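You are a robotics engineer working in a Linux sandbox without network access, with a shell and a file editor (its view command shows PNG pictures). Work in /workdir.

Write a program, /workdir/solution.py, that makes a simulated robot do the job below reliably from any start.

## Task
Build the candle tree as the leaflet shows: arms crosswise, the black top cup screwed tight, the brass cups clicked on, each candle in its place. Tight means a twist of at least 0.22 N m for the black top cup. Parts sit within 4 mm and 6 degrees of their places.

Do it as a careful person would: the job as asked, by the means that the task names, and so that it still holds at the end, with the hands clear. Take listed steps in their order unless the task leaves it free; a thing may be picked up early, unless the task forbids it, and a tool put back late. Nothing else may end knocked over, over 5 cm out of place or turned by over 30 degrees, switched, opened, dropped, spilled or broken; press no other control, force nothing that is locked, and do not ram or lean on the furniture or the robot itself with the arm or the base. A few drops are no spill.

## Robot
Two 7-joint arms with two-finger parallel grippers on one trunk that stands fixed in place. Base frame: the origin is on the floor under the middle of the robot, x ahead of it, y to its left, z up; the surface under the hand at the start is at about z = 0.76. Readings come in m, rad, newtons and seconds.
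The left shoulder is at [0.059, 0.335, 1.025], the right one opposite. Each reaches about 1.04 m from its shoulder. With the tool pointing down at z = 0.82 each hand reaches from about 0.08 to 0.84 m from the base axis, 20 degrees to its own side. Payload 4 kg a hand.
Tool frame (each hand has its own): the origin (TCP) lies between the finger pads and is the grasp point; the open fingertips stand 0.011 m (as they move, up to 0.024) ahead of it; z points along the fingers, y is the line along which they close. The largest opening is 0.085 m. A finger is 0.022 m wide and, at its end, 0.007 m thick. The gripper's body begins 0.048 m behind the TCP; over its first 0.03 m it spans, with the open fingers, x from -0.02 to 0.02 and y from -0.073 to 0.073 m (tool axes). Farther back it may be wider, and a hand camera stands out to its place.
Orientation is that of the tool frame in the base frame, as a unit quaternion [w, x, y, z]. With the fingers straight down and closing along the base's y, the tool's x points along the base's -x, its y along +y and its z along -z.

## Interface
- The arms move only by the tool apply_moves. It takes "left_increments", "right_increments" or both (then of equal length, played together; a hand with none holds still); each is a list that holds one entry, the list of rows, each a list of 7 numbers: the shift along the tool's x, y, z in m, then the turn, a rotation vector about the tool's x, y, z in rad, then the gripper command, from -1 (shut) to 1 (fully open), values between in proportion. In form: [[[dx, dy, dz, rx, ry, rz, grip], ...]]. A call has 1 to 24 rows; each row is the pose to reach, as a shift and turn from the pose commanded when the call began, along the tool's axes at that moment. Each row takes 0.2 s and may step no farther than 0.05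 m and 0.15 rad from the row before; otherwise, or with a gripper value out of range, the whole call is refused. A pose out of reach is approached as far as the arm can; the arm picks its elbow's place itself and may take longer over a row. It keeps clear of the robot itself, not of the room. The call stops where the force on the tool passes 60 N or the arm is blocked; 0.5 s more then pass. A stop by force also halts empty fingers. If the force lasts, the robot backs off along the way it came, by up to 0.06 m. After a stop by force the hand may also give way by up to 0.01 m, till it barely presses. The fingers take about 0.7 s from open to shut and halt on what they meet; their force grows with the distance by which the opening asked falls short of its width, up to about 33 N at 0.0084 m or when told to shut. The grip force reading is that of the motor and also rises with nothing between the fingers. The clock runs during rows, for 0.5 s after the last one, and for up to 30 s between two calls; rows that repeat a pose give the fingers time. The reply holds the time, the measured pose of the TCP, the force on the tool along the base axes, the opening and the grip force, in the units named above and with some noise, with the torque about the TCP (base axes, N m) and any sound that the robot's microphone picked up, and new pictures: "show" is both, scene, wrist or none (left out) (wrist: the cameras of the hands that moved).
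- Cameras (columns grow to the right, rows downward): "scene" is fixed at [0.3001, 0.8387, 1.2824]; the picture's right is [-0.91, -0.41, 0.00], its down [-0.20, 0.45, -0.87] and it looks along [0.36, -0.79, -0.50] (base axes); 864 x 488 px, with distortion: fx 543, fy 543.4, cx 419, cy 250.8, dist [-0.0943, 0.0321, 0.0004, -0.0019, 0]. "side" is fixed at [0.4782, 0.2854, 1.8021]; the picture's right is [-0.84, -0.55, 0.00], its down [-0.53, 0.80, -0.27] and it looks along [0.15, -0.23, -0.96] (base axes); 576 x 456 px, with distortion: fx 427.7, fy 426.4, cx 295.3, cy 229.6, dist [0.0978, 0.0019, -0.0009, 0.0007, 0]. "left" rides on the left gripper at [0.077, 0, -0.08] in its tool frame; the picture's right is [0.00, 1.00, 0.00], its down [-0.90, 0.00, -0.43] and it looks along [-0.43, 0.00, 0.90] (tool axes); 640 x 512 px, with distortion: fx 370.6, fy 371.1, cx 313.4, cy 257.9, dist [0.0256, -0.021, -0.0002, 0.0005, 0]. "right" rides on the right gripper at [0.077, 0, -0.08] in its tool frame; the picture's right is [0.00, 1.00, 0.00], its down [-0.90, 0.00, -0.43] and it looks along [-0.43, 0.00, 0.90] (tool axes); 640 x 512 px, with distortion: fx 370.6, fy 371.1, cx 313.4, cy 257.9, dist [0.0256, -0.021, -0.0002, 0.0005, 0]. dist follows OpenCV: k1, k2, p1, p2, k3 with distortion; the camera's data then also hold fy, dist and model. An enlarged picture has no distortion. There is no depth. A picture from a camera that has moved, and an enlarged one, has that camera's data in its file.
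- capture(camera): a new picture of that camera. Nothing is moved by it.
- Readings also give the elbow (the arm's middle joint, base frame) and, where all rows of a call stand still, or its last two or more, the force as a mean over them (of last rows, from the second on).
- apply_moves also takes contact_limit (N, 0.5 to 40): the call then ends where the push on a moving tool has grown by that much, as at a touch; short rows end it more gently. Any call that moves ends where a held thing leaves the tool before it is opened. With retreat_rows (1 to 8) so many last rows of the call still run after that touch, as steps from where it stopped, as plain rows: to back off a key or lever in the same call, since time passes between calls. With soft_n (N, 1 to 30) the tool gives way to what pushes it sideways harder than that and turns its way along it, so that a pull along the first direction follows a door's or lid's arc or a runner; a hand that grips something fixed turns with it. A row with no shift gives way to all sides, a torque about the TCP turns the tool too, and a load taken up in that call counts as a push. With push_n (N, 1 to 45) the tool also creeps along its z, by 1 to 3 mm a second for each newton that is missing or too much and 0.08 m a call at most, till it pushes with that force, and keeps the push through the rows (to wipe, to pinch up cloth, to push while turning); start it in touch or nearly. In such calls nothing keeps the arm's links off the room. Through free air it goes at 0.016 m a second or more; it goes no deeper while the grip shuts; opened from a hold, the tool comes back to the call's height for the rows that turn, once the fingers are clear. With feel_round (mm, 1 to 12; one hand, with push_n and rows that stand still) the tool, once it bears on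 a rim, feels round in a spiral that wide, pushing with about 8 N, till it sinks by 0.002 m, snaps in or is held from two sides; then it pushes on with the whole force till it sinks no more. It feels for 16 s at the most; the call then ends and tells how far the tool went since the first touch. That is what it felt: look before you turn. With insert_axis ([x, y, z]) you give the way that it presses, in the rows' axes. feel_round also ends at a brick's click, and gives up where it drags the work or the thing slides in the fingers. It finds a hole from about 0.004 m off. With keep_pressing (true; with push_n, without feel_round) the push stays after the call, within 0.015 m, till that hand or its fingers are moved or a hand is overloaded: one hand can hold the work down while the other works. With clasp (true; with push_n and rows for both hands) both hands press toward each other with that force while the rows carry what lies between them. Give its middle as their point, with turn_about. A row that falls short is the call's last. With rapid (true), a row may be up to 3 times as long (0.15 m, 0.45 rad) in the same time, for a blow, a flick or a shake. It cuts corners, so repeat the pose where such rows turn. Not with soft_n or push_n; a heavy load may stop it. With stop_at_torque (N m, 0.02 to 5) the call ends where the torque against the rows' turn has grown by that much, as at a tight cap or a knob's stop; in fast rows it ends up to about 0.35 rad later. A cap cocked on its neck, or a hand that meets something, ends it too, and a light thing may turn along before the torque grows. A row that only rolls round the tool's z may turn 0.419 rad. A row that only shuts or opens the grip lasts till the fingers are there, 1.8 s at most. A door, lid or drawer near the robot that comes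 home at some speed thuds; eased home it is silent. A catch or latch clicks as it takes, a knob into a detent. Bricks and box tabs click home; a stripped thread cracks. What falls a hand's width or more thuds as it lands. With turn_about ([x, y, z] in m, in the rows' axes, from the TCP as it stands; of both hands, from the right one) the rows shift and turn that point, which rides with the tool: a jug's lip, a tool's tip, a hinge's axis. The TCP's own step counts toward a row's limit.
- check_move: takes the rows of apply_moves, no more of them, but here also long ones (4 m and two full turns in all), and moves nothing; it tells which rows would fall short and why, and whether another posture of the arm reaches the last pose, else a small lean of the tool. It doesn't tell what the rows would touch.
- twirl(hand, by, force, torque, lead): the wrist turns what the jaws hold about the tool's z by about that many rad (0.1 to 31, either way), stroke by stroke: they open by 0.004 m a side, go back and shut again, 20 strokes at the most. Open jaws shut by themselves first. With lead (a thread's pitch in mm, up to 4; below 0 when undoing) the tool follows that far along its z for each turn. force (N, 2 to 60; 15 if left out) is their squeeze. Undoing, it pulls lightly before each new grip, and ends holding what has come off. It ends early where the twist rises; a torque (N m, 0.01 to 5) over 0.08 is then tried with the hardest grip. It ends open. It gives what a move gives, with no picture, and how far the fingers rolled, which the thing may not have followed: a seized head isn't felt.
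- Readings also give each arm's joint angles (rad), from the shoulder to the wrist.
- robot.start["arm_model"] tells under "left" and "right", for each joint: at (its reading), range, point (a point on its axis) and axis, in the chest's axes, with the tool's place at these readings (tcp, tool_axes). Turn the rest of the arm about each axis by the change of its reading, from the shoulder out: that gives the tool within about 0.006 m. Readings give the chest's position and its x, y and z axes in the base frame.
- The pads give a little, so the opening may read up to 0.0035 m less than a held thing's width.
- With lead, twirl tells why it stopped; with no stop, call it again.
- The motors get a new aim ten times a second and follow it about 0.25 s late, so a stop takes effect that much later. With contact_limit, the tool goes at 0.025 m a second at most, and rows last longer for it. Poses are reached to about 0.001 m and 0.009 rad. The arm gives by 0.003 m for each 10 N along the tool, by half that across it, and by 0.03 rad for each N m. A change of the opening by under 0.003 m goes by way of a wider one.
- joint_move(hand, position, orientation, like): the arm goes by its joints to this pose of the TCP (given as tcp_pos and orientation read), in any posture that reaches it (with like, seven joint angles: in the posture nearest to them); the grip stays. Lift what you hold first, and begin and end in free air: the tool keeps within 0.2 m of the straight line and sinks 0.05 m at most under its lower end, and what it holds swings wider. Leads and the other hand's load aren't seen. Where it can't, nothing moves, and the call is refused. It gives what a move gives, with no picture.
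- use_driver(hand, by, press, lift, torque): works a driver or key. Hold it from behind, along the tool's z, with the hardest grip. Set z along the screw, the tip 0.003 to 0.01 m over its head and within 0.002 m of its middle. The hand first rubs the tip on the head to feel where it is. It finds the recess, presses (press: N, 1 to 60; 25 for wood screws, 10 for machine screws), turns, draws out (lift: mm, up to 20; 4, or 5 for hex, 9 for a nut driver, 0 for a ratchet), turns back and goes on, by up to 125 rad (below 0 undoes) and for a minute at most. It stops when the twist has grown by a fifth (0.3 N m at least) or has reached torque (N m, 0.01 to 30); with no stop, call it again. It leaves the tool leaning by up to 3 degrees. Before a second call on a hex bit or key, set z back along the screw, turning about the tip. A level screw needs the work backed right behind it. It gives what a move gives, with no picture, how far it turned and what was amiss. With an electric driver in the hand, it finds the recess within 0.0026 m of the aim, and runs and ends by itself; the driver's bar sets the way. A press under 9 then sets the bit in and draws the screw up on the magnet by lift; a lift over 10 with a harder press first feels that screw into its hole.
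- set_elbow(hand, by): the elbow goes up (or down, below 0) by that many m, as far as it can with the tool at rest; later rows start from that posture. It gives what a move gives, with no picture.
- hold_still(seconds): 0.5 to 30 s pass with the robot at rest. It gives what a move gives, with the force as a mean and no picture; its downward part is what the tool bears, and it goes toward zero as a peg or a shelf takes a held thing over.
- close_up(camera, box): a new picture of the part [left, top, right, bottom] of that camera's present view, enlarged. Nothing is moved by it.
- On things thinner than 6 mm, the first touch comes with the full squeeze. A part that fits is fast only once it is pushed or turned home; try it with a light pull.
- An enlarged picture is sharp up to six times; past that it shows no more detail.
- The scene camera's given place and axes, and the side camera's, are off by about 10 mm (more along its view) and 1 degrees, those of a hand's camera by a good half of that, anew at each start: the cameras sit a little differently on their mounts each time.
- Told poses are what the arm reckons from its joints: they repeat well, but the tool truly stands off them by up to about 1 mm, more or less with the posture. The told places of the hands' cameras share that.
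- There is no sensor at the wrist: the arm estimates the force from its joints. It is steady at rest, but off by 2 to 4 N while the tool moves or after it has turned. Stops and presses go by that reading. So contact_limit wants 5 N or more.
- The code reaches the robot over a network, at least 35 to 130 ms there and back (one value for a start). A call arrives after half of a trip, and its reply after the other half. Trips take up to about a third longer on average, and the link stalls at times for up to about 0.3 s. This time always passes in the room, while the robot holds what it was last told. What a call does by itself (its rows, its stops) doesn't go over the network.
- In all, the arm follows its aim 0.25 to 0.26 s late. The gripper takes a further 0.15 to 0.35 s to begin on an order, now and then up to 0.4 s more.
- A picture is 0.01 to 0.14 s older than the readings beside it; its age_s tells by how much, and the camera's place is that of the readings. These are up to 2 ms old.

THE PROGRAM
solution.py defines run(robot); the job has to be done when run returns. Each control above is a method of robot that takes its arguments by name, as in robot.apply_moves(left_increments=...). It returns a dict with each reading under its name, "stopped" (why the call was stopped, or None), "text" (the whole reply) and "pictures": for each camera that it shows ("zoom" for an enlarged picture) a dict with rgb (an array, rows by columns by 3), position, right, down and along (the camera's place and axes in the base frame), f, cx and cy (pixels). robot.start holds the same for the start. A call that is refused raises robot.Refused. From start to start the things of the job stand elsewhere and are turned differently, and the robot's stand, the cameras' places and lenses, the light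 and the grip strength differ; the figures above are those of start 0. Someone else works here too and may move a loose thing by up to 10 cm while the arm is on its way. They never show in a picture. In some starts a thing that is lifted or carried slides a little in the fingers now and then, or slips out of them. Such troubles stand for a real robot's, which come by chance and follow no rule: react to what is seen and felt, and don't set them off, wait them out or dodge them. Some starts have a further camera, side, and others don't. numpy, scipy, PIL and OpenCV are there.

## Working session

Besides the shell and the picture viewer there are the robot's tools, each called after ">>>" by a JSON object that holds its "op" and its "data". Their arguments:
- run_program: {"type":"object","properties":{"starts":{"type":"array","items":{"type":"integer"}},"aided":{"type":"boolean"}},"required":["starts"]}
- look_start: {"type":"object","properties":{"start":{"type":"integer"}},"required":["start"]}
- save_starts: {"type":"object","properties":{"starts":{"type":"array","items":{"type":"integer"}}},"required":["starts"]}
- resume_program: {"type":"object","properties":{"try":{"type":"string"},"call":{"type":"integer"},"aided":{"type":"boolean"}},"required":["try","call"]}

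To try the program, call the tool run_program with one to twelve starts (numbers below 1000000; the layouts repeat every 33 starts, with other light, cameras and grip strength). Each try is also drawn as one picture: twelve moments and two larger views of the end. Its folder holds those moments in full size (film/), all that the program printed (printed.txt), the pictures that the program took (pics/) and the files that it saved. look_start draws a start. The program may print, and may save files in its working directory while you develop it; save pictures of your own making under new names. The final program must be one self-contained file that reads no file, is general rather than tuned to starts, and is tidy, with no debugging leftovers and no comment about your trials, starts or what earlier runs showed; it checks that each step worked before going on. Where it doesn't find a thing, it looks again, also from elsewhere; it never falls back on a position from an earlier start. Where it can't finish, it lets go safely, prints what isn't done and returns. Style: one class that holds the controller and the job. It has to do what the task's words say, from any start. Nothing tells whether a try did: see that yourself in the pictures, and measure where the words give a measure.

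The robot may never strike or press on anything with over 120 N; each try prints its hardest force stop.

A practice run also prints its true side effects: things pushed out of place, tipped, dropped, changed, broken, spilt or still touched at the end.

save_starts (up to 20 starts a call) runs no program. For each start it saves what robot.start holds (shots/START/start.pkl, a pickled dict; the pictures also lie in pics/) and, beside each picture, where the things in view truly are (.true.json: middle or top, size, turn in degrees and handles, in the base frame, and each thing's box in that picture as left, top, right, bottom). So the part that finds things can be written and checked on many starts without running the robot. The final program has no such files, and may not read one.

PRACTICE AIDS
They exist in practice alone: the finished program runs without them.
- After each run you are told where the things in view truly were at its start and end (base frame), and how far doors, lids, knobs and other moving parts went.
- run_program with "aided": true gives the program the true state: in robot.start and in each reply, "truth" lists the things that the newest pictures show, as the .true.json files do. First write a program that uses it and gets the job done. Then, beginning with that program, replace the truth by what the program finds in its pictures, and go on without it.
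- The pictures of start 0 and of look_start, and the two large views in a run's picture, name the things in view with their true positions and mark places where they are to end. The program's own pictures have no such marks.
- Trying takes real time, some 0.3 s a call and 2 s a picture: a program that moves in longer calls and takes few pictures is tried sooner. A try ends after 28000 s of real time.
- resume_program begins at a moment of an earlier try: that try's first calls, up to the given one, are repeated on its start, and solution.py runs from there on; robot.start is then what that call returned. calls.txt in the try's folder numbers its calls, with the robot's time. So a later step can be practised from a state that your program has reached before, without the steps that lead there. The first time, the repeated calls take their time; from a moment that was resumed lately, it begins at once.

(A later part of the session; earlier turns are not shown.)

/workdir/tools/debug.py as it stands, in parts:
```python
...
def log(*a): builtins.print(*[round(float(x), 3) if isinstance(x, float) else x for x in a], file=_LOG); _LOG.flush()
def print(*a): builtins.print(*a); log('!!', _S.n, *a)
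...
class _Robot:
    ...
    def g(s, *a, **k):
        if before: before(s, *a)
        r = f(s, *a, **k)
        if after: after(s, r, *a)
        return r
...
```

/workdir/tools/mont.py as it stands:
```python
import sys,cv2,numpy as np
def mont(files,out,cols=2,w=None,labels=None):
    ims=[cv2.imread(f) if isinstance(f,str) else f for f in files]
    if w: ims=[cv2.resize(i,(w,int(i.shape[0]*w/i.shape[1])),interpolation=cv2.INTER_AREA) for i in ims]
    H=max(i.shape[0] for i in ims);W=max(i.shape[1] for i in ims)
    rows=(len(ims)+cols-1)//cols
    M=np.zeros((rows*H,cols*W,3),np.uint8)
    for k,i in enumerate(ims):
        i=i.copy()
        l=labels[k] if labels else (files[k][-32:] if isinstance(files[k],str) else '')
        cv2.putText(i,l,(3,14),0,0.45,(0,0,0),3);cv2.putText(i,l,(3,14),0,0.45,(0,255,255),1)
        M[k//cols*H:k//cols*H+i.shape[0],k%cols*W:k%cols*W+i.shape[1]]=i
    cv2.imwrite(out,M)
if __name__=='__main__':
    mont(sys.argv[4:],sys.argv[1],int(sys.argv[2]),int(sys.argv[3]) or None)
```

```bash
cd /workdir && awk '/filled 5/{p=1} /filled 6/{p=0} p' runs/023_start3/log.txt | grep -v 'travel\|settle\|fit locate' | cut -c1-200 | head -120
```

```text
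== #183 283s real 470s filled 5
 take black top cup [737.8 -92.9 784.0] lean 0 left cost 0.2 tilt 0.55 [-6.6 0.0 40.3] twist 0.0>0.6 to [721.6 211.0 892.6]
   #186 fit sight black top cup q0.80 moved [-0.1 -0.2 -0.1] [-0. -0. -0.] err [-0.2 -0.2 -0.1] tilt 0/0
   sight cover 0.63
      #188 293s l take 3 [731.8 -89.6 810.7] F [-1.1 -1.2  0.3] Tz 0.22 w43.2
   #189 fit sight black top cup q0.85 moved [0.1 -0.1 -0.1] [0.1 0.1 0. ] err [-0.2 -0.3 -0.1] tilt 0/0
   sight cover 0.79
      #194 298s l set_fingers 3 [732.0 -90.2 809.0] F [-1.  -0.6 -0.5] Tz 0.14 w27.7
!! 195 Looking again, as the black top cup slipped out of the fingers.
      #196 302s l set_fingers 3 [714.8 -19.0 877.6] F [-2.1 -0.6  0.5] Tz 0.08 w43.6
      #197 303s l rise 3 [715.5 -19.1 907.6] F [-0.7 -1.  -0.1] Tz -0.05 w43.6
      #211 328s l park 11 [517.7 569.3 1075.0] F [-1.  -2.5 -0.6] Tz 0.21 w85.1 q [-1.5  0.5 -1.3  1.6  0.4  1.   0.2]
      #224 350s r park 11 [515.3 -568.8 1075.2] F [ 2.4 -3.4 -0.6] Tz 0.32 w85.1 q [-3.  -0.4 -1.9  1.6 -0.8  1.2  1.2]
      #225 356s r unwind 0 [515.2 -569.3 1074.9] F [ 1.7 -3.2 -0.1] Tz 0.23 w85.1 q [-0.7  0.2 -0.1  1.6 -0.3  1.   0.8]
 survey [0.97, 0.95] black top cup [ 0.736 -0.094  0.784] 0 r0.62; brass cup [ 0.543 -0.088  0.775] 0 r0.66; brass cup [0.575 0.008 0.781] 0 r0.60; brass cup [0.555 0.138 0.775] 0 r0.57; brass cup [ 0
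== #225 356s real 581s filled 5
 take black top cup [736.1 -93.6 784.0] lean 0 left cost 0.2 tilt 0.55 [-6.6 0.0 40.3] twist 0.1>0.6 to [721.6 211.0 892.6]
   #229 fit sight black top cup q0.61 moved [1.0 -0.9 0.4] [-3.8  4.7  0.2] err [0.1 -0.4 0.4] tilt 6/0
   sight cover 0.61
      #232 378s l take 3 [731.1 -91.6 811.2] F [-0.2  0.3  1.3] Tz -0.13 w43.2
   #233 fit sight black top cup q0.84 moved [-0.5 -0.1 -0.1] [0.1 0.2 0. ] err [-0.3 -0.5 -0.1] tilt 0/0
   sight cover 0.82
      #235 381s l set_fingers 3 [730.8 -92.1 809.5] F [ 0.1 -0.9  0.9] Tz 0.14 w27.7
   #237 fit look_in_hand black top cup q0.87 moved [-0.3 0.0 0.3] [-0.2  0.3 -0.2] err [0.2 -0.6 0.2] tilt 0/0
      #240 387s l line_up 3 [716.8 208.5 960.5] F [ 0.3 -1.8  0.8] Tz 0.03 w27.7
      #241 388s l line_up 2 [716.8 208.0 954.4] F [ 0.3 -0.3  1.3] Tz 0.11 w27.7
   #242 fit look_in_hand black top cup q0.87 moved [0.0 -0.0 -0.0] [-0.  0. -0.] err [-0.4 -0.5 -0.4] tilt 0/0
      #247 394s l lower 7 [715.0 208.4 939.5] F [ 1.  -0.2  1.4] Tz 0.29 w27.1 stopped in row 7 (left hand): the force on the tool changed by as much as was asked; the commanded pose now lies on the r
 slide_on black top cup True [-0.7 -0.0 5.1]
      #248 397s l screw_on 12 [717.0 216.1 939.3] F [-0.5 -1.9  2.2] Tz -0.18 w26.7
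      #249 398s l set_fingers 3 [717.7 216.7 937.7] F [ 0.1  1.1 -0.8] Tz 0.16 w43.2
      #250 400s l rise 3 [717.4 216.1 971.9] F [-0.2  1.2 -0.7] Tz -0.08 w43.2
      #254 409s l screw_on 2 [718.6 205.5 938.3] F [ 1.4 -1.7  1. ] Tz 0.11 w43.2
      #256 412s l set_fingers 3 [718.1 205.2 938.7] F [-1.8 -1.5  0.3] Tz 0.06 w26.7
      #257 416s l screw_on 19 [719.7 217.2 938.4] F [-3.5  0.2 -0.9] Tz -0.13 w26.7
   screw 3.658 0 -0.001
      #259 418s l set_fingers 3 [720.7 217.0 937.8] F [-0.5  1.  -0.8] Tz -0.07 w43.2
      #260 422s l screw_on 18 [718.7 205.6 937.3] F [-0.7 -0.9  0.2] Tz -0.11 w43.2
      #262 425s l set_fingers 3 [718.3 205.7 937.7] F [-1.8  0.1  0. ] Tz -0.16 w27.7
      #263 429s l screw_on 19 [720.0 216.8 937.5] F [-3.6  1.8  1.6] Tz -0.01 w27.1
   screw 6.013 0 0.0
      #265 431s l set_fingers 3 [720.6 217.0 936.5] F [-0.3  1.3 -0.5] Tz 0.03 w42.9
      #266 435s l screw_on 18 [719.1 205.5 936.3] F [0.8 0.  0.1] Tz 0.23 w42.9
      #272 441s l set_fingers 3 [717.7 205.0 936.4] F [-0.3  0.8  0.2] Tz 0.21 w28.1
      #273 446s l screw_on 19 [719.6 217.2 936.1] F [-2.9  2.5  0.1] Tz 0.12 w28.1
   screw 8.372 0 0.001
      #275 448s l set_fingers 3 [719.9 216.2 936.2] F [-1.7  2.9 -0.3] Tz 0.13 w43.2
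      #276 452s l screw_on 18 [718.0 204.8 936.4] F [-1.9  0.9  0.7] Tz -0.2 w43.2
      #279 456s l set_fingers 3 [717.6 204.7 936.6] F [-1.9  1.1  0.6] Tz -0.25 w27.7
      #280 461s l screw_on 19 [719.4 217.6 936.4] F [-1.9  3.3  0.6] Tz 0.19 w27.7
   screw 10.732 0 -0.0
      #282 463s l set_fingers 3 [719.5 217.1 936.2] F [-0.9 -0.8 -0.5] Tz 0.31 w42.9
      #283 467s l screw_on 18 [718.2 204.8 936.1] F [-0.2 -1.6 -0.1] Tz 0.13 w42.9
      #285 470s l set_fingers 3 [717.9 204.9 936.0] F [-1.7 -1.  -0.3] Tz 0.05 w26.7
      #286 474s l screw_on 19 [719.4 217.3 935.8] F [-0.3  1.4  1.2] Tz -0.07 w26.4
   screw 13.093 0 0.001
      #288 476s l set_fingers 3 [719.4 217.3 935.8] F [-0.4  1.4  1.4] Tz 0.02 w43.2
      #289 481s l screw_on 18 [717.4 205.3 935.2] F [ 2.  -0.4  0.7] Tz 0.17 w43.2
      #291 484s l set_fingers 3 [717.6 204.9 935.0] F [ 3.7 -0.7  1. ] Tz 0.25 w27.7
      #292 488s l screw_on 19 [719.5 217.3 934.9] F [-2.1  2.8 -0.7] Tz 0.02 w27.7
   screw 15.454 0 0.001
      #294 490s l set_fingers 3 [719.5 217.3 935.0] F [-2.2  2.3 -0.4] Tz 0.02 w42.9
      #295 494s l screw_on 18 [717.3 205.7 935.1] F [-2.   0.7 -0.7] Tz -0.22 w42.9
      #298 498s l set_fingers 3 [717.5 204.7 935.5] F [-3.3  1.6 -0.1] Tz -0.15 w28.1
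      #299 502s l screw_on 19 [719.4 217.6 934.9] F [-2.   3.  -0.8] Tz 0.0 w28.1
   screw 17.811 0 0.002
      #301 504s l set_fingers 3 [719.7 216.7 934.9] F [-1.3  0.3 -0.1] Tz 0.21 w43.2
      #302 508s l screw_on 18 [718.1 204.2 935.8] F [-0.5 -0.1 -0.5] Tz 0.02 w43.2
      #304 511s l set_fingers 3 [717.7 204.8 934.9] F [-2.7  0.2 -0.3] Tz -0.11 w27.7
      #305 516s l screw_on 19 [719.2 218.7 934.4] F [-3.4  4.7  0. ] Tz 0.1 w26.7
   screw 20.169 0 0.002
      #307 518s l set_fingers 3 [719.2 218.7 934.4] F [0.1 2.6 0.4] Tz 0.0 w43.2
      #308 522s l screw_on 18 [718.2 204.3 934.8] F [ 1.2 -0.4  0.5] Tz 0.1 w43.2
      #310 525s l set_fingers 3 [717.7 204.5 934.5] F [0.  0.6 0.9] Tz 0.21 w27.7
      #311 527s l screw_on 8 [714.2 209.2 934.4] F [-4.4  1.5  0.3] Tz 0.04 w27.1
   screw 20.999 0 0.004
      #313 530s l screw_on 7 [714.2 211.7 934.6] F [-4.6  1.5  2.2] Tz 0.06 w27.1
   screw 21.351 0 0.004
      #315 532s l screw_on 7 [715.1 213.8 934.3] F [-0.9  3.   0.6] Tz 0.06 w27.1
   screw 21.7 0 0.0
      #317 535s l screw_on 7 [716.7 215.8 934.2] F [-2.7  2.4  0.5] Tz -0.05 w27.1
   screw 22.052 0 0.001
      #319 537s l screw_on 7 [718.7 217.1 934.4] F [-1.1  4.9 -1.3] Tz -0.2 w27.1
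   screw 22.397 0 0.002
      #321 539s l screw_on 4 [719.6 217.4 934.3] F [-2.2  1.3  1.8] Tz 0.0 w27.1
   screw 22.524 0 0.002
      #323 541s l set_fingers 3 [720.0 216.5 934.3] F [-1.2 -1.   1. ] Tz 0.16 w43.6
      #324 545s l screw_on 18 [718.5 204.2 934.1] F [ 0.8 -1.4  0.6] Tz 0.13 w43.6
      #326 548s l set_fingers 3 [718.2 205.1 933.9] F [-2.4  0.3  0.5] Tz -0.02 w28.1
      #327 550s l screw_on 7 [716.0 206.4 933.8] F [-1.2  0.8  0.7] Tz 0.27 w28.1
   screw 22.87 0 0.005
      #329 553s l screw_on 7 [715.2 208.5 934.0] F [-1.1  3.   0.7] Tz -0.03 w28.1
   screw 23.217 0 0.004
      #331 555s l screw_on 7 [714.7 210.7 933.7] F [-4.2  1.4  0.7] Tz 0.21 w28.1
   screw 23.57 0 0.005
      #333 558s l screw_on 7 [715.3 212.9 933.8] F [-2.6  4.7  2. ] Tz -0.1 w28.1
   screw 23.919 0 0.004
      #335 560s l screw_on 7 [716.2 215.1 933.9] F [-4.4  0.8  0.3] Tz 0.26 w28.1
   screw 24.268 0 0.0
      #337 563s l screw_on 7 [717.8 216.4 933.9] F [-0.7  1.5 -2. ] Tz -0.1 w28.1
   screw 24.621 0 0.003
      #339 565s l screw_on 7 [719.8 217.1 934.0] F [-2.2  3.8  1.9] Tz 0.11 w28.1
   screw 24.883 0 0.007
      #341 567s l set_fingers 3 [719.7 215.8 934.2] F [-0.3  0.9  2.4] Tz -0.2 w43.2
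      #342 572s l screw_on 18 [718.2 204.8 934.3] F [0.8 0.1 2.6] Tz 0.09 w43.2
      #348 577s l set_fingers 3 [717.6 204.7 935.3] F [ 2.5 -1.8  4.1] Tz 0.08 w28.1
      #349 579s l screw_on 7 [715.8 206.2 935.0] F [ 0.1 -1.   4.3] Tz 0.13 w28.1
   screw 25.233 0 0.012
      #351 582s l screw_on 7 [714.4 208.1 934.3] F [-3.4  0.8  0.5] Tz 0.04 w26.7
   screw 25.573 0 0.009
      #353 584s l screw_on 7 [714.7 210.6 934.3] F [-4.  -0.7  2.7] Tz 0.35 w27.1
   screw 25.913 0 0.012
      #355 587s l screw_on 7 [715.2 212.9 934.1] F [0.9 0.7 2.2] Tz -0.05 w28.1
   screw 26.258 0 0.01
      #357 589s l screw_on 7 [717.1 214.1 933.5] F [1.6 0.4 1.2] Tz 0.29 w27.1
   screw 26.599 0 0.008
      #359 592s l screw_on 7 [717.5 216.3 933.6] F [-2.5  4.3  0.1] Tz -0.19 w27.7
   screw 26.948 0 0.013
      #361 595s l screw_on 7 [720.1 214.8 933.8] F [ 1.1 -2.8 -0.2] Tz 0.26 w27.1
   screw 27.23 0 0.017
```

```bash
cd /workdir && grep -n '#19[3-6] ' runs/023_start3/log.txt | cut -c1-300; awk '/#361 /{p=1} /filled 6/{p=0} p' runs/023_start3/log.txt | grep -v 'settle' | cut -c1-200 | head -30;  sed -n 125,150p runs/023_start4/log.txt | cut -c1-300; grep -h -B3 'Traceback' runs/023_start4/log.txt runs/023_start21/log.txt | cut -c1-300 | grep '#'
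```

```text
207:      #193 296s l settle 1 [732.7 -90.3 809.4] F [-1.4 -0.1  0.1] Tz 0.06 w43.2
208:      #194 298s l set_fingers 3 [732.0 -90.2 809.0] F [-1.  -0.6 -0.5] Tz 0.14 w27.7
209:      #195 300s l travel 20 [715.1 -18.4 877.4] F [-1.4 -0.7  0.4] Tz 0.12 w0.0 q [ 0.5  0.9 -0.1  1.2  0.3  0.6 -0.4] stopped in row 8 (left hand): the held thing left the tool; the commanded pose is now the measured one
211:      #196 302s l set_fingers 3 [714.8 -19.0 877.6] F [-2.1 -0.6  0.5] Tz 0.08 w43.6
      #361 595s l screw_on 7 [720.1 214.8 933.8] F [ 1.1 -2.8 -0.2] Tz 0.26 w27.1
   #362 fit locate_tree tree q0.55 moved [0.0 0.6 -0.1] [ 0.1  0.1 -0.2] err [0.2 -0.3 -1.1] tilt 0/0 dyaw -0.0
   screw 27.23 0 0.017
      #363 597s l set_fingers 3 [719.9 215.8 933.6] F [ 1.8 -1.   0.3] Tz 0.06 w43.6
      #364 602s l screw_on 18 [718.5 204.2 934.6] F [ 0.4 -0.3  0.9] Tz 0.15 w43.6
      #367 605s l set_fingers 3 [717.9 205.2 933.0] F [ 1.  -1.4  1.4] Tz 0.38 w28.1
      #368 607s l screw_on 7 [716.6 206.7 932.8] F [1.9 2.1 1.7] Tz -0.15 w26.7
   #369 fit locate_tree tree q0.57 moved [0.5 -0.4 -0.1] [-0.  -0.  -0.1] err [0.6 -0.6 -1.2] tilt 0/0 dyaw -0.2
   screw 27.579 0 0.02
      #370 610s l screw_on 7 [717.0 209.2 932.9] F [ 2.   0.4 -1.3] Tz 0.22 w28.1
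   #371 fit locate_tree tree q0.54 moved [0.0 0.2 -0.0] [ 0.1 -0.1  0.1] err [0.7 -0.4 -1.2] tilt 0/0 dyaw -0.1
   screw 27.924 0 0.018
      #372 613s l screw_on 7 [713.3 210.7 932.8] F [-2.3  0.8  0.5] Tz 0.23 w26.7
   #373 fit locate_tree tree q0.57 moved [-0.7 -0.3 -0.4] [ 0.2 -0.1 -0. ] err [0.2 -0.6 -1.6] tilt 0/0 dyaw -0.1
   screw 28.267 0 0.019
      #374 615s l screw_on 7 [714.9 212.6 932.6] F [-1.5  1.7  3.2] Tz 0.11 w28.1
   #375 fit locate_tree tree q0.53 moved [0.1 -0.4 0.2] [ 0.  -0.1 -0. ] err [0.4 -0.8 -1.4] tilt 0/0 dyaw -0.1
   screw 28.611 0 0.019
      #376 618s l screw_on 7 [715.8 215.0 932.6] F [-2.3  1.1  0.8] Tz 0.08 w26.7
   #377 fit locate_tree tree q0.56 moved [-0.5 -0.1 0.3] [0.2 0.1 0.1] err [-0.1 -0.8 -1.1] tilt 0/0 dyaw -0.0
   screw 28.95 0 0.017
      #378 620s l screw_on 7 [717.1 217.3 933.0] F [-1.4  1.8  0.7] Tz 0.07 w28.1
   #379 fit locate_tree tree q0.51 moved [0.3 0.2 0.2] [-0.   0.1 -0.1] err [0.1 -0.3 -0.9] tilt 0/0 dyaw -0.1
   screw 29.296 0 0.019
      #380 623s l screw_on 7 [718.7 219.1 932.8] F [1.4 2.5 1.4] Tz 0.13 w26.7
   #381 fit locate_tree tree q0.53 moved [0.2 -0.0 -0.1] [-0.   0.1 -0.2] err [0.1 -0.3 -1.0] tilt 0/0 dyaw -0.3
   screw 29.577 0 0.022
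      #382 625s l set_fingers 3 [719.2 217.6 932.5] F [-0.2 -0.9  1. ] Tz 0.18 w43.2
      #383 630s l screw_on 18 [717.5 206.1 932.9] F [ 2.4 -0.7  0.7] Tz 0.32 w43.2
      #388 635s l set_fingers 3 [718.0 205.3 934.2] F [ 1.9 -0.3  3.1] Tz 0.1 w27.7
      #124 228s r rise 6 [664.1 -2.6 946.0] F [ 3.1  0.7 -1.1] Tz -0.09 w52.3
   #125 fit sight red bead q0.96 moved [0.0 0.0 0.5] [0.2 0.  0. ] err [-0.6 0.5 1.0] tilt 0/0
   sight cover 0.93
== #125 228s real 366s filled 3
      #126 232s r park 20 [536.7 -489.6 1070.7] F [ 2.  -0.3  0.8] Tz 0.01 w52.3 q [-0.2  0.1  0.3  1.8 -0.4  0.8  0.8]
      #127 234s r park 5 [516.1 -570.2 1074.9] F [2.1 0.  0.8] Tz -0.13 w52.3 q [-0.4  0.2  0.4  1.6 -0.4  1.   0.9]
      #128 238s l travel 12 [646.1 423.7 808.6] F [ 0.1  0.4 -0.4] Tz -0.31 w85.2 q [-0.2  0.7  0.1  1.8 -0.7  0.2  0.9]
      #130 240s l travel 12 [574.2 320.9 808.5] F [-1.   1.8  0.8] Tz -0.27 w85.2 q [ 0.   0.6 -0.   2.1 -0.8  0.   0.8]
      #132 244s l travel 12 [640.6 214.4 809.1] F [0.8 1.5 0.1] Tz -0.54 w85.2 q [ 0.6  0.8  0.5  1.8 -0.8  0.3  0.5]
   #133 fit examine short arm q0.51 moved [0.0 -0.0 -0.0] [ 0.  -0.1  0. ] err [0.4 -0.3 0.0] tilt 6/7 dyaw 0.0
== #133 244s real 387s filled 3
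 take short arm [710.4 315.7 785.5] lean 6 left cost 0.1 tilt 0.55 [-6.6 0.0 27.8] twist -0.5>-0.7 to [674.4 -1.5 858.4]
      #135 248s l travel 12 [708.4 307.4 793.7] F [-11.2 -10.8  41.3] Tz -0.54 w44.4 q [-0.1  0.9 -0.   1.5 -0.7  0.5  1.3]
   #136 fit sight short arm q0.11 moved [1.8 3.0 0.8] [ 0.1 -0.8 -5.3] err [-26.8 -15.3 2.2] tilt 5/6 dyaw 2.8
   sight cover -0.29
!! 136 Looking again, as the short arm isn't where it was.
      #137 250s l set_fingers 3 [708.4 307.4 793.7] F [-11.2 -11.   41.4] Tz -0.51 w44.4
      #138 251s l rise 3 [706.9 318.9 796.1] F [-0.7  0.8  1.1] Tz -0.36 w56.4 stopped in row 3 (left hand): the held thing left the tool; the commanded pose is now the measured one
      #139 255s l travel 19 [415.4 519.5 1075.3] F [-1.2  0.9  0.2] Tz -0.46 w85.2 q [-0.3 -0.   0.4  1.9 -0.3  0.9  0.8]
      #141 258s l travel 12 [415.5 319.2 1074.7] F [ 0.6  1.6 -0.1] Tz -0.49 w85.2 q [-0.1 -0.2 -0.1  2.  -0.   0.8 -0. ]
      #143 261s l travel 12 [415.8 119.6 1074.6] F [ 0.5  1.5 -1. ] Tz -0.26 w85.2 q [ 0.1  0.  -0.7  1.8  0.4  1.  -0.9]
      #145 264s l travel 12 [666.0 120.2 1073.6] F [-0.4  1.6  0.5] Tz -0.44 w85.2 q [ 0.1  0.6 -0.5  1.2  0.6  1.1 -0.7]
      #147 268s l travel 12 [665.2 319.4 1074.8] F [-0.5  0.6  0. ] Tz -0.44 w85.2 q [-0.3  0.5 -0.6  1.3  0.4  1.  -0.3]
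      #149 271s l travel 12 [665.5 520.0 1074.7] F [-0.8  0.2 -0.5] Tz -0.28 w85.2 q [-0.7  0.6 -0.7  1.2  0.3  1.   0.1]
      #151 274s l park 11 [515.4 568.9 1075.2] F [ 0.7  0.4 -0.2] Tz -0.62 w85.2 q [-1.2  0.3 -0.8  1.6  0.   0.9  0.5]
      #152 277s r travel 12 [416.0 -480.6 1074.9] F [ 1.6 -1.1 -0.1] Tz -0.01 w85.2 q [-0.3 -0.1  0.3  2.  -0.3  0.9  0.7]
      #593 961s r travel 12 [416.7 -80.8 1075.3] F [ 1.2 -1.6  0.2] Tz 0.04 w85.2 q [-1.4 -0.2 -2.   1.8 -3.  -0.9  2.4]
      #595 964s r travel 12 [666.7 -81.6 1074.2] F [-0.2 -0.7 -0.6] Tz 0.02 w85.2 q [-2.6 -0.6 -3.   1.1 -3.1 -1.1  2.7]
      #597 966s r travel 12 [664.9 -241.9 1074.2] F [ 0.3 -0.8  0.1] Tz 0.18 w85.2 q [-2.9 -0.4 -3.   1.3 -3.1 -0.9  3. ] right hand out of reach, approached as far as the arm can: row 8 (row 8: joint 3, 5 at its end (1 is at the shoulder); short by 0.
      #420 749s r travel 12 [414.7 -80.1 1074.8] F [-1.4 -0.8  0.9] Tz 0.15 w85.1 q [-1.4 -0.2 -2.   1.8 -3.  -0.9  2.4]
      #422 752s r travel 12 [664.4 -80.0 1074.7] F [-1.6  0.2  1.2] Tz 0.05 w85.1 q [-2.6 -0.6 -3.   1.1 -3.1 -1.1  2.7]
      #424 755s r travel 12 [663.2 -239.7 1074.4] F [-1.  -1.7  0.8] Tz 0.32 w85.1 q [-2.9 -0.4 -3.   1.3 -3.1 -0.9  3. ] right hand out of reach, approached as far as the arm can: row 8 (row 8: joint 3, 5 at its end (1 is at the shoulder); short by 0.
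```

View /workdir/runs/023_start4/f0136_sight.jpg

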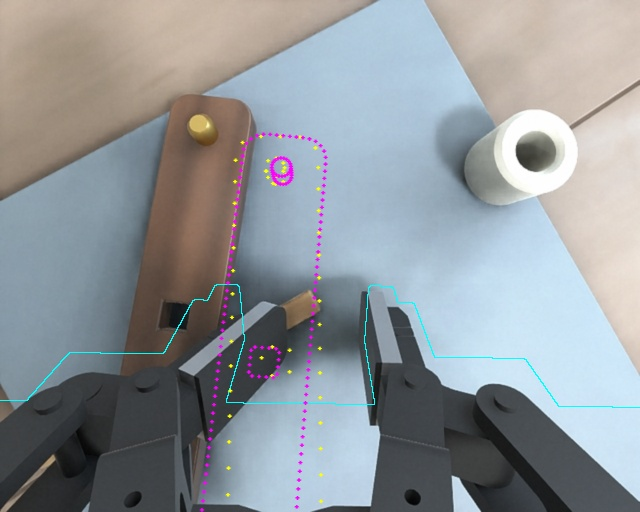

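```bash
cd /workdir && grep -n 's l ' runs/023_start4/log.txt | awk -F: '$1>60 && $1<135' | tail -14 | cut -c1-400; awk '/#388 /{p=1} /filled 6/{p=0} p' runs/023_start3/log.txt | grep -v 'settle' | cut -c1-200 | tail -22
```

```text
82:      #87 162s l line_up 3 [644.9 -13.6 949.6] F [ 0.2 -0.3  0.4] Tz 0.25 w28.1
83:      #88 164s l line_up 2 [644.7 -13.3 938.9] F [1.9 0.1 0. ] Tz 0.25 w28.1
85:      #90 164s l settle 2 [645.9 -13.2 931.3] F [-0.2 -0.6  0.4] Tz 0.25 w28.1
86:      #91 165s l settle 1 [645.7 -13.3 931.1] F [-0.1 -0.6 -0.2] Tz 0.26 w28.1
87:      #92 167s l lower 15 [645.3 -14.0 924.9] F [ 0.1 -0.7 -1.5] Tz -0.15 w28.1 stopped in row 7 (left hand): the force on the tool changed by as much as was asked; the commanded pose now lies on the row's line
88:      #93 180s l feel_in 3 [644.6 -14.3 843.6] F [-2.1 -2.   0.2] Tz 0.37 w28.1
89:      #94 181s l lower 3 [644.4 -14.2 838.5] F [-3.8  0.5  1. ] Tz -0.15 w28.1
91:      #95 183s l set_fingers 3 [645.1 -13.9 838.4] F [-0.8  1.9  0.5] Tz -0.36 w40.8
92:      #96 184s l rise 3 [645.2 -13.1 868.1] F [-0.5  0.2 -0.4] Tz -0.36 w40.8
96:      #98 189s l park 20 [532.8 486.3 989.4] F [-0.1  1.  -0.2] Tz -0.3 w40.8 q [-0.2  0.2  0.3  1.9 -0.4  0.6  0.7]
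97:      #99 190s l park 5 [513.6 570.1 993.7] F [-0.7  0.9  0.2] Tz -0.45 w40.8 q [-0.4  0.3  0.3  1.8 -0.5  0.8  1. ]
131:      #128 238s l travel 12 [646.1 423.7 808.6] F [ 0.1  0.4 -0.4] Tz -0.31 w85.2 q [-0.2  0.7  0.1  1.8 -0.7  0.2  0.9]
132:      #130 240s l travel 12 [574.2 320.9 808.5] F [-1.   1.8  0.8] Tz -0.27 w85.2 q [ 0.   0.6 -0.   2.1 -0.8  0.   0.8]
133:      #132 244s l travel 12 [640.6 214.4 809.1] F [0.8 1.5 0.1] Tz -0.54 w85.2 q [ 0.6  0.8  0.5  1.8 -0.8  0.3  0.5]
      #388 635s l set_fingers 3 [718.0 205.3 934.2] F [ 1.9 -0.3  3.1] Tz 0.1 w27.7
      #389 638s l screw_on 7 [714.0 204.7 933.4] F [-2.8  1.5  1.9] Tz 0.24 w27.1
   #390 fit locate_tree tree q0.55 moved [0.3 -0.1 -0.1] [ 0.1  0.  -0.1] err [0.3 -0.4 -1.1] tilt 0/0 dyaw -0.4
   screw 29.925 0 0.023
      #391 641s l screw_on 7 [715.4 209.5 933.1] F [-0.6  3.8  1.6] Tz 0.17 w28.1
   #392 fit locate_tree tree q0.54 moved [1.6 1.1 0.0] [ 0.2 -0.  -1.9] err [-0.2 -0.2 -1.1] tilt 0/0 dyaw -0.3
   screw 30.269 0 0.057
      #393 643s l set_fingers 3 [715.6 207.6 932.9] F [-0.3 -0.5  0. ] Tz 0.05 w43.2
      #394 644s l rise 3 [715.3 207.8 970.5] F [ 0.7 -0.1  0.7] Tz 0.03 w43.2
```

```bash
cd /workdir && cat > tools/stats.py <<'E'
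"""stats.py run-prefixes: fit qualities and errors by kind"""
import sys,glob,re,collections,numpy as np
Q=collections.defaultdict(list)
for p in sys.argv[1:]:
  for d in sorted(glob.glob('/workdir/runs/%s*'%p)):
    try: L=open(d+'/log.txt').read().split('\n')
    except OSError: continue
    for i,l in enumerate(L):
        m=re.match(r'\s+#(\d+) fit (\w+) (.*?) q([\d.]+) moved \[(.*?)\] \[(.*?)\](?: err \[(.*?)\] tilt (\d+)/(\d+))?',l)
        if m:
            e=np.array(m[7].split(),float) if m[7] else np.zeros(3)
            c=float(L[i+1].split()[-1]) if 'cover' in L[i+1] else 1
            Q[m[2],m[3]].append((float(m[4]),c,np.hypot(*e[:2]),abs(e[2]),abs(int(m[8] or 0)-int(m[9] or 0)),d.split('/')[-1].replace('_start',':')+'#'+m[1]))
for k,v in sorted(Q.items()):
    f=lambda i,g:'%.2f@%s'%(g(v,key=lambda x:x[i])[i],g(v,key=lambda x:x[i])[-1])
    print('%-12s %-13s n%-3d q med %.2f min'%(*k,len(v),np.median([x[0] for x in v])),f(0,min),*(['cov',f(1,min)] if k[0]=='sight' else []),'xy',f(2,max),'z',f(3,max),'tilt',f(4,max))
E
python tools/stats.py 023; grep -h 'slide_on\|click_on [TF]\|feel_in' runs/023*/log.txt | cut -c1-150 | grep -v 'bead True\|arm True' | head -70
```

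```text
examine      green candle  n2   q med 0.84 min 0.84@023:3#646 xy 0.73@023:3#646 z 0.50@023:3#587 tilt 0.00@023:3#587
examine      long arm      n4   q med 0.58 min 0.50@023:4#70 xy 1.49@023:21#68 z 0.60@023:3#68 tilt 2.00@023:5#69
examine      short arm     n5   q med 0.54 min 0.51@023:4#133 xy 1.34@023:4#170 z 0.70@023:4#170 tilt 2.00@023:21#130
examine      white candle  n1   q med 0.96 min 0.96@023:3#677 xy 1.58@023:3#677 z 0.10@023:3#677 tilt 0.00@023:3#677
locate_tree  tree          n208 q med 0.57 min 0.24@023:3#603 xy 2.04@023:4#51 z 2.80@023:4#447 tilt 0.00@023:21#47
look_in_hand black top cup n8   q med 0.73 min 0.48@023:21#196 xy 1.36@023:21#196 z 2.10@023:4#235 tilt 5.00@023:21#196
look_in_hand brass cup     n30  q med 0.79 min 0.41@023:3#512 xy 1.49@023:21#326 z 5.80@023:3#512 tilt 8.00@023:3#512
look_in_hand green bead    n8   q med 0.56 min 0.34@023:21#51 xy 1.40@023:21#51 z 0.70@023:4#49 tilt 1.00@023:21#46
look_in_hand green candle  n10  q med 0.73 min 0.52@023:3#661 xy 0.82@023:3#601 z 1.60@023:3#661 tilt 1.00@023:3#601
look_in_hand long arm      n8   q med 0.67 min 0.47@023:5#86 xy 1.49@023:4#89 z 2.60@023:5#81 tilt 2.00@023:21#79
look_in_hand red bead      n8   q med 0.78 min 0.64@023:3#117 xy 1.28@023:21#112 z 0.90@023:21#112 tilt 0.00@023:21#107
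look_in_hand red candle    n4   q med 0.91 min 0.78@023:3#626 xy 1.12@023:3#626 z 1.10@023:3#626 tilt 0.00@023:3#626
look_in_hand short arm     n8   q med 0.57 min 0.54@023:5#147 xy 1.20@023:21#142 z 2.60@023:5#142 tilt 2.00@023:4#182
look_in_hand white bead    n8   q med 0.80 min 0.54@023:5#176 xy 1.58@023:21#175 z 1.30@023:21#170 tilt 6.00@023:5#176
look_in_hand white candle  n10  q med 0.71 min 0.52@023:5#580 xy 0.92@023:3#691 z 2.40@023:5#580 tilt 1.00@023:3#691
measure_post post          n4   q med 0.71 min 0.59@023:21#36 xy 0.92@023:21#36 z 0.30@023:3#36 tilt 0.00@023:21#36
sight        black top cup n10  q med 0.78 min 0.56@023:4#227 cov 0.61@023:3#229 xy 1.30@023:4#227 z 1.10@023:4#227 tilt 6.00@023:3#229
sight        brass cup     n42  q med 0.80 min 0.19@023:4#364 cov 0.34@023:4#364 xy 5.99@023:4#364 z 1.90@023:4#398 tilt 6.00@023:3#466
sight        green bead    n12  q med 0.56 min 0.48@023:21#39 cov 0.74@023:3#42 xy 1.39@023:21#39 z 1.10@023:21#62 tilt 1.00@023:21#39
sight        green candle  n15  q med 0.66 min 0.58@023:3#596 cov 0.63@023:5#523 xy 1.46@023:4#470 z 1.70@023:3#615 tilt 1.00@023:5#500
sight        long arm      n12  q med 0.67 min 0.51@023:5#75 cov 0.76@023:5#96 xy 2.59@023:3#94 z 1.90@023:5#75 tilt 3.00@023:21#71
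sight        red bead      n12  q med 0.89 min 0.75@023:5#105 cov 0.89@023:21#100 xy 1.48@023:21#103 z 1.00@023:21#122 tilt 0.00@023:21#100
sight        red candle    n6   q med 0.80 min 0.76@023:5#549 cov 0.79@023:3#622 xy 1.10@023:3#640 z 0.30@023:5#549 tilt 1.00@023:5#549
sight        short arm     n13  q med 0.60 min 0.11@023:4#136 cov -0.29@023:4#136 xy 30.86@023:4#136 z 2.20@023:4#136 tilt 2.00@023:21#137
sight        white bead    n12  q med 0.97 min 0.84@023:3#164 cov 0.15@023:5#163 xy 1.48@023:21#165 z 1.30@023:21#183 tilt 2.00@023:5#183
sight        white candle  n15  q med 0.84 min 0.59@023:4#518 cov 0.42@023:3#703 xy 1.28@023:4#500 z 2.40@023:4#518 tilt 2.00@023:5#590
 slide_on black top cup True [-0.5 0.2 5.1]
 slide_on brass cup True [0.4 0.1 5.5]
 click_on True [0.5 0.3 0.7]
 slide_on brass cup True [0.3 0.2 5.5]
 click_on True [0.3 0.1 1.1]
 slide_on black top cup True [-0.7 -0.0 5.1]
 slide_on brass cup True [0.4 0.2 5.1]
 click_on True [0.7 0.1 0.5]
 slide_on brass cup True [0.7 -0.5 2.0]
 click_on True [0.4 -0.2 -3.2]
 slide_on brass cup True [0.7 0.5 5.1]
 click_on True [1.3 1.4 -0.2]
 slide_on brass cup True [0.7 0.3 0.7]
 click_on False [0.6 0.4 -3.1]
 slide_on brass cup True [0.3 0.3 4.7]
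 click_on True [0.8 1.3 -1.0]
 slide_on white candle True [0.2 0.4 1.2]
 slide_on green candle True [-0.1 -0.3 1.5]
 slide_on red candle True [-0.1 0.4 1.0]
 slide_on green candle True [0.4 0.2 0.7]
 slide_on white candle True [-0.3 0.3 0.9]
      #93 180s l feel_in 3 [644.6 -14.3 843.6] F [-2.1 -2.   0.2] Tz 0.37 w28.1
 slide_on black top cup True [-0.7 -0.4 5.4]
      #360 602s l feel_in 3 [765.1 41.1 860.3] F [-0.4  1.   0.3] Tz 0.06 w27.6 the left tool went since the first touch: [-0.0024, 0.0045, -0.0073] h
 slide_on brass cup True [-1.9 4.9 -0.0]
 click_on True [-1.9 4.9 -0.0]
 slide_on brass cup True [0.2 -0.3 4.8]
 click_on True [0.2 -0.1 0.1]
 slide_on brass cup True [-0.4 0.2 5.3]
 click_on True [-0.1 0.3 0.4]
 slide_on brass cup True [0.2 -0.0 3.8]
 click_on True [0.8 0.4 -1.3]
 slide_on green candle True [-0.1 0.2 0.4]
 slide_on white candle True [-0.4 0.3 0.7]
 slide_on black top cup True [-0.3 -0.2 5.8]
      #359 596s r feel_in 3 [770.9 -37.8 908.8] F [2.3 0.7 2. ] Tz 0.08 w26.8 the right tool went since the first touch: [0.0002, 0.0, -0.005] heard: 
 slide_on brass cup True [0.4 -0.5 1.8]
 click_on True [0.4 -0.5 1.8]
 slide_on brass cup True [0.1 -0.4 5.5]
 click_on True [0.1 -0.9 -0.8]
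 slide_on brass cup True [0.2 -0.8 4.5]
 click_on True [0.1 -0.7 -1.0]
 slide_on brass cup True [0.5 0.6 6.5]
 click_on True [0.3 0.5 3.0]
 slide_on white candle True [-0.1 0.4 0.1]
 slide_on green candle True [-0.6 -0.3 0.8]
 slide_on red candle True [-0.0 -0.2 0.3]
 slide_on green candle True [-0.1 0.5 -0.2]
 slide_on white candle True [0.2 -0.2 1.8]
```

```bash
cd /workdir && for s in 4 5 21; do grep -h '   screw ' runs/023_start$s/log.txt | tail -7 | tr -d '\n'; echo; done; awk '/filled 6/{p=1} /filled 8/{p=0} p' runs/023_start5/log.txt | grep  'lower\|click_on\|feel\|set_fi\|rise\|take ' | cut -c1-190; grep -h 'out of reach' runs/023_start4/calls.txt | head -3
```

```text
   screw 22.045 0 0.016   screw 22.275 0 0.018   screw 22.621 0 0.021   screw 22.971 0 0.023   screw 23.319 0 0.023   screw 23.665 0 0.025   screw 24.009 0 0.038
   screw 23.202 0 0.012   screw 23.29 0 0.013   screw 23.64 0 0.017   screw 23.989 0 0.019   screw 24.332 0 0.021   screw 24.674 0 0.022   screw 25.017 0 0.088
   screw 24.52 0 0.012   screw 24.868 0 0.013   screw 25.108 0 0.015   screw 25.451 0 0.016   screw 25.8 0 0.02   screw 26.139 0 0.02   screw 26.482 0 0.039
 take brass cup [581.6 -76.3 775.0] lean 0 right cost 2.1 tilt 0.30 [-3.7 0.0 40.3] twist -0.2>-0.3 to [774.7 -36.3 866.6]
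      #342 574s r take 2 [579.2 -76.9 802.8] F [-0.3 -0.4  2.3] Tz 0.11 w50.1
      #345 577s r set_fingers 3 [579.2 -77.0 800.3] F [-1.2 -0.6  2. ] Tz 0.1 w26.8
      #358 591s r lower 7 [770.9 -37.7 913.7] F [ 0.5 -0.4  2.6] Tz 0.1 w26.8 stopped in row 6 (right hand): the force on the tool changed by as much as was asked; the commanded pose now lie
      #359 596s r feel_in 3 [770.9 -37.8 908.8] F [2.3 0.7 2. ] Tz 0.08 w26.8 the right tool went since the first touch: [0.0002, 0.0, -0.005] heard: snap stopped in row 3 (right hand): it s
      #360 597s r click_on 2 [770.9 -37.8 908.8] F [2.  0.9 1.8] Tz 0.08 w26.8
 click_on True [0.4 -0.5 1.8]
      #361 599s r set_fingers 3 [770.9 -37.8 908.8] F [2.2 1.2 1.4] Tz 0.09 w50.1
      #362 600s r rise 3 [770.9 -37.6 944.2] F [0.9 0.2 0.4] Tz -0.06 w50.1
 take brass cup [582.0 14.9 775.0] lean 0 left cost 0.1 tilt 0.55 [-6.6 0.0 40.3] twist -0.6>-0.3 to [731.5 69.5 820.9]
      #372 620s l take 2 [579.9 20.2 802.4] F [-0.4  0.2  1.1] Tz -0.16 w50.1
      #375 622s l set_fingers 3 [580.4 20.6 800.9] F [-1.1  0.2  0.3] Tz 0.0 w27.6
      #387 634s l lower 7 [726.3 73.3 868.8] F [-1.2  1.2  2.9] Tz 0.17 w27.2 stopped in row 6 (left hand): the force on the tool changed by as much as was asked; the commanded pose now lies
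      #388 635s l click_on 2 [726.3 73.4 868.8] F [-1.3  0.9  5. ] Tz 0.24 w27.2
      #389 636s l click_on 2 [726.2 73.4 868.6] F [-1.7  0.5  6.1] Tz 0.31 w27.2
      #390 637s l click_on 2 [726.0 73.4 867.9] F [-2.3  1.1  8.4] Tz 0.17 w27.2
      #391 638s l click_on 2 [726.0 73.4 867.5] F [-2.8  1.3  9.3] Tz 0.17 w27.2
      #392 639s l click_on 2 [726.4 72.8 866.4] F [-1.2  1.9  9.4] Tz -0.06 w27.2
      #393 640s l click_on 2 [726.3 72.8 865.9] F [-2.1  0.9 10.8] Tz 0.02 w26.8
      #394 641s l click_on 2 [726.5 72.8 863.8] F [-2.9 -0.2  8.6] Tz 0.21 w26.8
      #395 642s l click_on 2 [726.2 72.8 862.5] F [-3.3 -0.3  9.5] Tz 0.14 w26.8 heard: snap
      #396 643s l click_on 2 [726.3 72.8 862.5] F [-0.7 -1.2  2.7] Tz 0.25 w26.8
 click_on True [0.1 -0.9 -0.8]
      #397 645s l set_fingers 3 [725.5 73.3 862.9] F [-1.7  1.3  1.3] Tz 0.16 w50.1
      #398 646s l rise 3 [726.4 73.8 900.4] F [-1.   0.5 -1.4] Tz 0.19 w50.1
```

```bash
cd /workdir && awk '/filled 7/{p=1} /filled 10/{p=0} p' runs/023_start3/log.txt | grep  'lower\|click_on\|feel\|fit look\|fit loc\|^ take ' | cut -c1-150 | sed -n '1,17p;32,70p'; awk '/filled 6/{p=1} /filled 7/{p=0} p' runs/023_start4/log.txt | grep  'lower\|click_on\|feel\|fit \|^ take ' | cut -c1-150;  python tools/mont.py v/m.png 3 520 runs/023_start4/f0364_sight.jpg runs/023_start4/f035[0-9]_loc*.jpg runs/023_start3/f0512*.jpg runs/023_start3/f060[23]*.jpg
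```

```text
 take brass cup [575.3 8.2 780.8] lean 0 left cost 0.2 tilt 0.55 [-6.6 0.0 40.3] twist -0.6>-0.4 to [715.6 310.4 821.3]
   #441 fit look_in_hand brass cup q0.50 moved [-3.2 -0.1 2.7] [-0.   4.7 -0. ] err [-0.4 -0.4 -3.6] tilt 5/0
   #442 fit locate_tree tree q0.57 moved [0.3 -0.7 0.3] [-0.2 -0.2  0.5] err [-0.5 -0.1 -0.3] tilt 0/0 dyaw -0.7
   #443 fit locate_tree tree q0.54 moved [0.1 0.3 0.6] [-0.  -0.   0.3] err [-0.2 -0.0 0.2] tilt 0/0 dyaw -0.3
   #446 fit look_in_hand brass cup q0.49 moved [0.0 0.0 0.1] [-0.2  0.2 -0.1] err [-0.5 -0.4 -4.0] tilt 1/5
      #452 712s l lower 7 [712.9 310.1 869.0] F [1.8 0.9 3.2] Tz 0.01 w28.1
      #453 712s l click_on 2 [712.8 310.1 868.7] F [2.  0.6 4.7] Tz 0.08 w28.1
      #454 714s l click_on 2 [712.6 310.2 868.0] F [1.5 0.9 6.5] Tz 0.01 w28.1
      #455 714s l click_on 2 [712.9 310.2 867.4] F [2.1 0.8 8. ] Tz 0.02 w28.1
      #456 716s l click_on 2 [712.7 310.4 866.9] F [1.7 1.  9.2] Tz 0.11 w28.1
      #457 716s l click_on 2 [712.6 310.4 863.9] F [1.2 1.7 7.7] Tz 0.05 w28.1 heard: snap
      #458 717s l click_on 2 [712.6 310.4 863.8] F [4.1 0.9 1.6] Tz 0.05 w28.1
 click_on True [0.4 -0.2 -3.2]
 take brass cup [554.9 137.7 775.0] lean 0 right cost 0.1 tilt 0.55 [-6.6 0.0 40.3] twist 0.5>0.3 to [730.8 114.3 822.2]
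   #477 fit look_in_hand brass cup q0.80 moved [0.4 -0.0 0.0] [ 0.2 -0.1  0.1] err [-1.0 0.9 0.5] tilt 0/0
   #478 fit locate_tree tree q0.63 moved [-0.9 0.7 0.2] [0.3 0.  0.2] err [-1.1 0.7 0.4] tilt 0/0 dyaw -0.1
   #479 fit locate_tree tree q0.44 moved [0.1 -0.4 0.3] [ 0.  -0.  -0.2] err [-1.0 0.7 0.7] tilt 0/0 dyaw -0.3
      #518 788s r lower 7 [661.6 207.6 917.0] F [ 0.4 -0.6  0.8] Tz 0.11 w27.7
      #519 789s r click_on 2 [661.5 207.4 915.9] F [ 1.1 -0.4  2.2] Tz 0.11 w27.7
      #520 790s r click_on 2 [661.5 207.4 915.6] F [ 1.2 -0.6  3.6] Tz 0.12 w27.7
      #521 791s r click_on 2 [661.5 207.5 915.3] F [ 0.6 -1.   4.9] Tz 0.19 w27.7
      #522 792s r click_on 2 [661.6 207.7 914.4] F [ 0.8 -1.2  5.6] Tz 0.24 w27.7
      #523 793s r click_on 2 [661.7 207.8 913.9] F [ 0.5 -1.8  6. ] Tz 0.21 w27.7
      #524 794s r click_on 2 [661.6 207.8 913.7] F [ 1.3 -1.5  6.1] Tz 0.24 w27.7
      #525 795s r click_on 2 [662.0 208.1 913.4] F [ 0.7 -2.4  7.7] Tz 0.22 w27.7
      #526 796s r click_on 2 [661.9 208.0 913.2] F [ 0.3 -1.4  7.1] Tz 0.2 w27.7
      #527 797s r click_on 2 [661.5 207.7 913.2] F [ 3.   1.4 -0.1] Tz 0.14 w27.7
 click_on False [0.6 0.4 -3.1]
   #530 fit look_in_hand brass cup q0.68 moved [4.3 -0.0 -5.2] [ 0.1 -1.7  0.1] err [-1.0 0.6 0.6] tilt 2/2
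   #531 fit locate_tree tree q0.53 moved [-0.1 -0.3 0.1] [-0.   0.1 -0.1] err [-1.1 0.7 0.1] tilt 0/0 dyaw -0.3
   #532 fit locate_tree tree q0.61 moved [0.2 0.1 0.8] [-0.   0.  -0.2] err [-1.0 0.7 0.9] tilt 0/0 dyaw -0.5
   #535 fit look_in_hand brass cup q0.68 moved [0.0 0.0 -0.0] [-0.  0.  0.] err [-0.1 -0.0 0.6] tilt 0/0
      #541 811s r lower 7 [658.9 206.0 915.2] F [1.1 1.8 4.6] Tz -0.08 w27.1
      #542 812s r click_on 2 [658.9 206.1 914.5] F [1.4 0.5 4.3] Tz 0.01 w27.1
      #543 813s r click_on 2 [658.8 206.2 914.0] F [1.1 0.4 5.2] Tz 0.01 w27.1
      #544 814s r click_on 2 [658.8 206.6 913.4] F [1.1 0.1 6.6] Tz 0.01 w27.1
      #545 815s r click_on 2 [659.2 207.1 912.9] F [2.  0.4 7.3] Tz 0.04 w27.1
      #546 816s r click_on 2 [659.8 207.4 912.5] F [ 1.7 -0.2  9.2] Tz 0.07 w27.1
      #547 816s r click_on 2 [659.5 207.1 909.5] F [2.2 0.8 6.9] Tz 0.03 w27.1 heard: snap
      #548 818s r click_on 2 [659.4 207.0 909.5] F [ 5.4  2.7 -1.2] Tz 0.05 w26.7
 click_on True [0.8 1.3 -1.0]
 take brass cup [491.1 -286.3 775.0] lean 0 left cost 0.8 tilt 0.78 [-8.8 0.0 39.0] twist -0.6>-0.9 to [769.5 27.9 821.1]
   #343 fit sight brass cup q0.83 moved [1.2 -0.0 0.7] [-0.1 -0.2  0. ] err [0.3 -0.3 0.7] tilt 0/0
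   #347 fit sight brass cup q0.82 moved [0.1 -0.0 0.6] [ 0.  -0.2  0. ] err [0.4 -0.3 0.6] tilt 0/0
   #352 fit look_in_hand brass cup q0.73 moved [0.3 -0.0 -0.4] [ 0.   0.2 -0. ] err [0.4 0.5 0.9] tilt 0/0
   #353 fit locate_tree tree q0.63 moved [-0.2 0.3 0.9] [-0.  -0.1 -0.2] err [0.6 0.5 0.0] tilt 0/0 dyaw -0.2
   #354 fit locate_tree tree q0.54 moved [0.0 0.1 -0.2] [ 0.   0.  -0.1] err [0.8 0.6 -0.2] tilt 0/0 dyaw -0.2
   #357 fit look_in_hand brass cup q0.85 moved [-0.0 0.0 0.0] [0. 0. 0.] err [-0.1 0.1 -0.1] tilt 0/0
      #359 591s l lower 7 [767.5 37.0 867.7] F [0.4 1.  1.8] Tz 0.03 w27.6 stopped in row 7 (left hand): the force on the tool changed by as much as w
      #360 602s l feel_in 3 [765.1 41.1 860.3] F [-0.4  1.   0.3] Tz 0.06 w27.6 the left tool went since the first touch: [-0.0024, 0.0045, -0.0073] h
      #361 602s l click_on 2 [765.1 41.1 860.3] F [-0.4  1.1 -0.2] Tz 0.05 w27.6
 click_on True [-1.9 4.9 -0.0]
   #364 fit sight brass cup q0.19 moved [0.0 -0.3 -1.3] [-9.6 -5.5 -0. ] err [2.6 -5.4 -1.5] tilt 11/5
```

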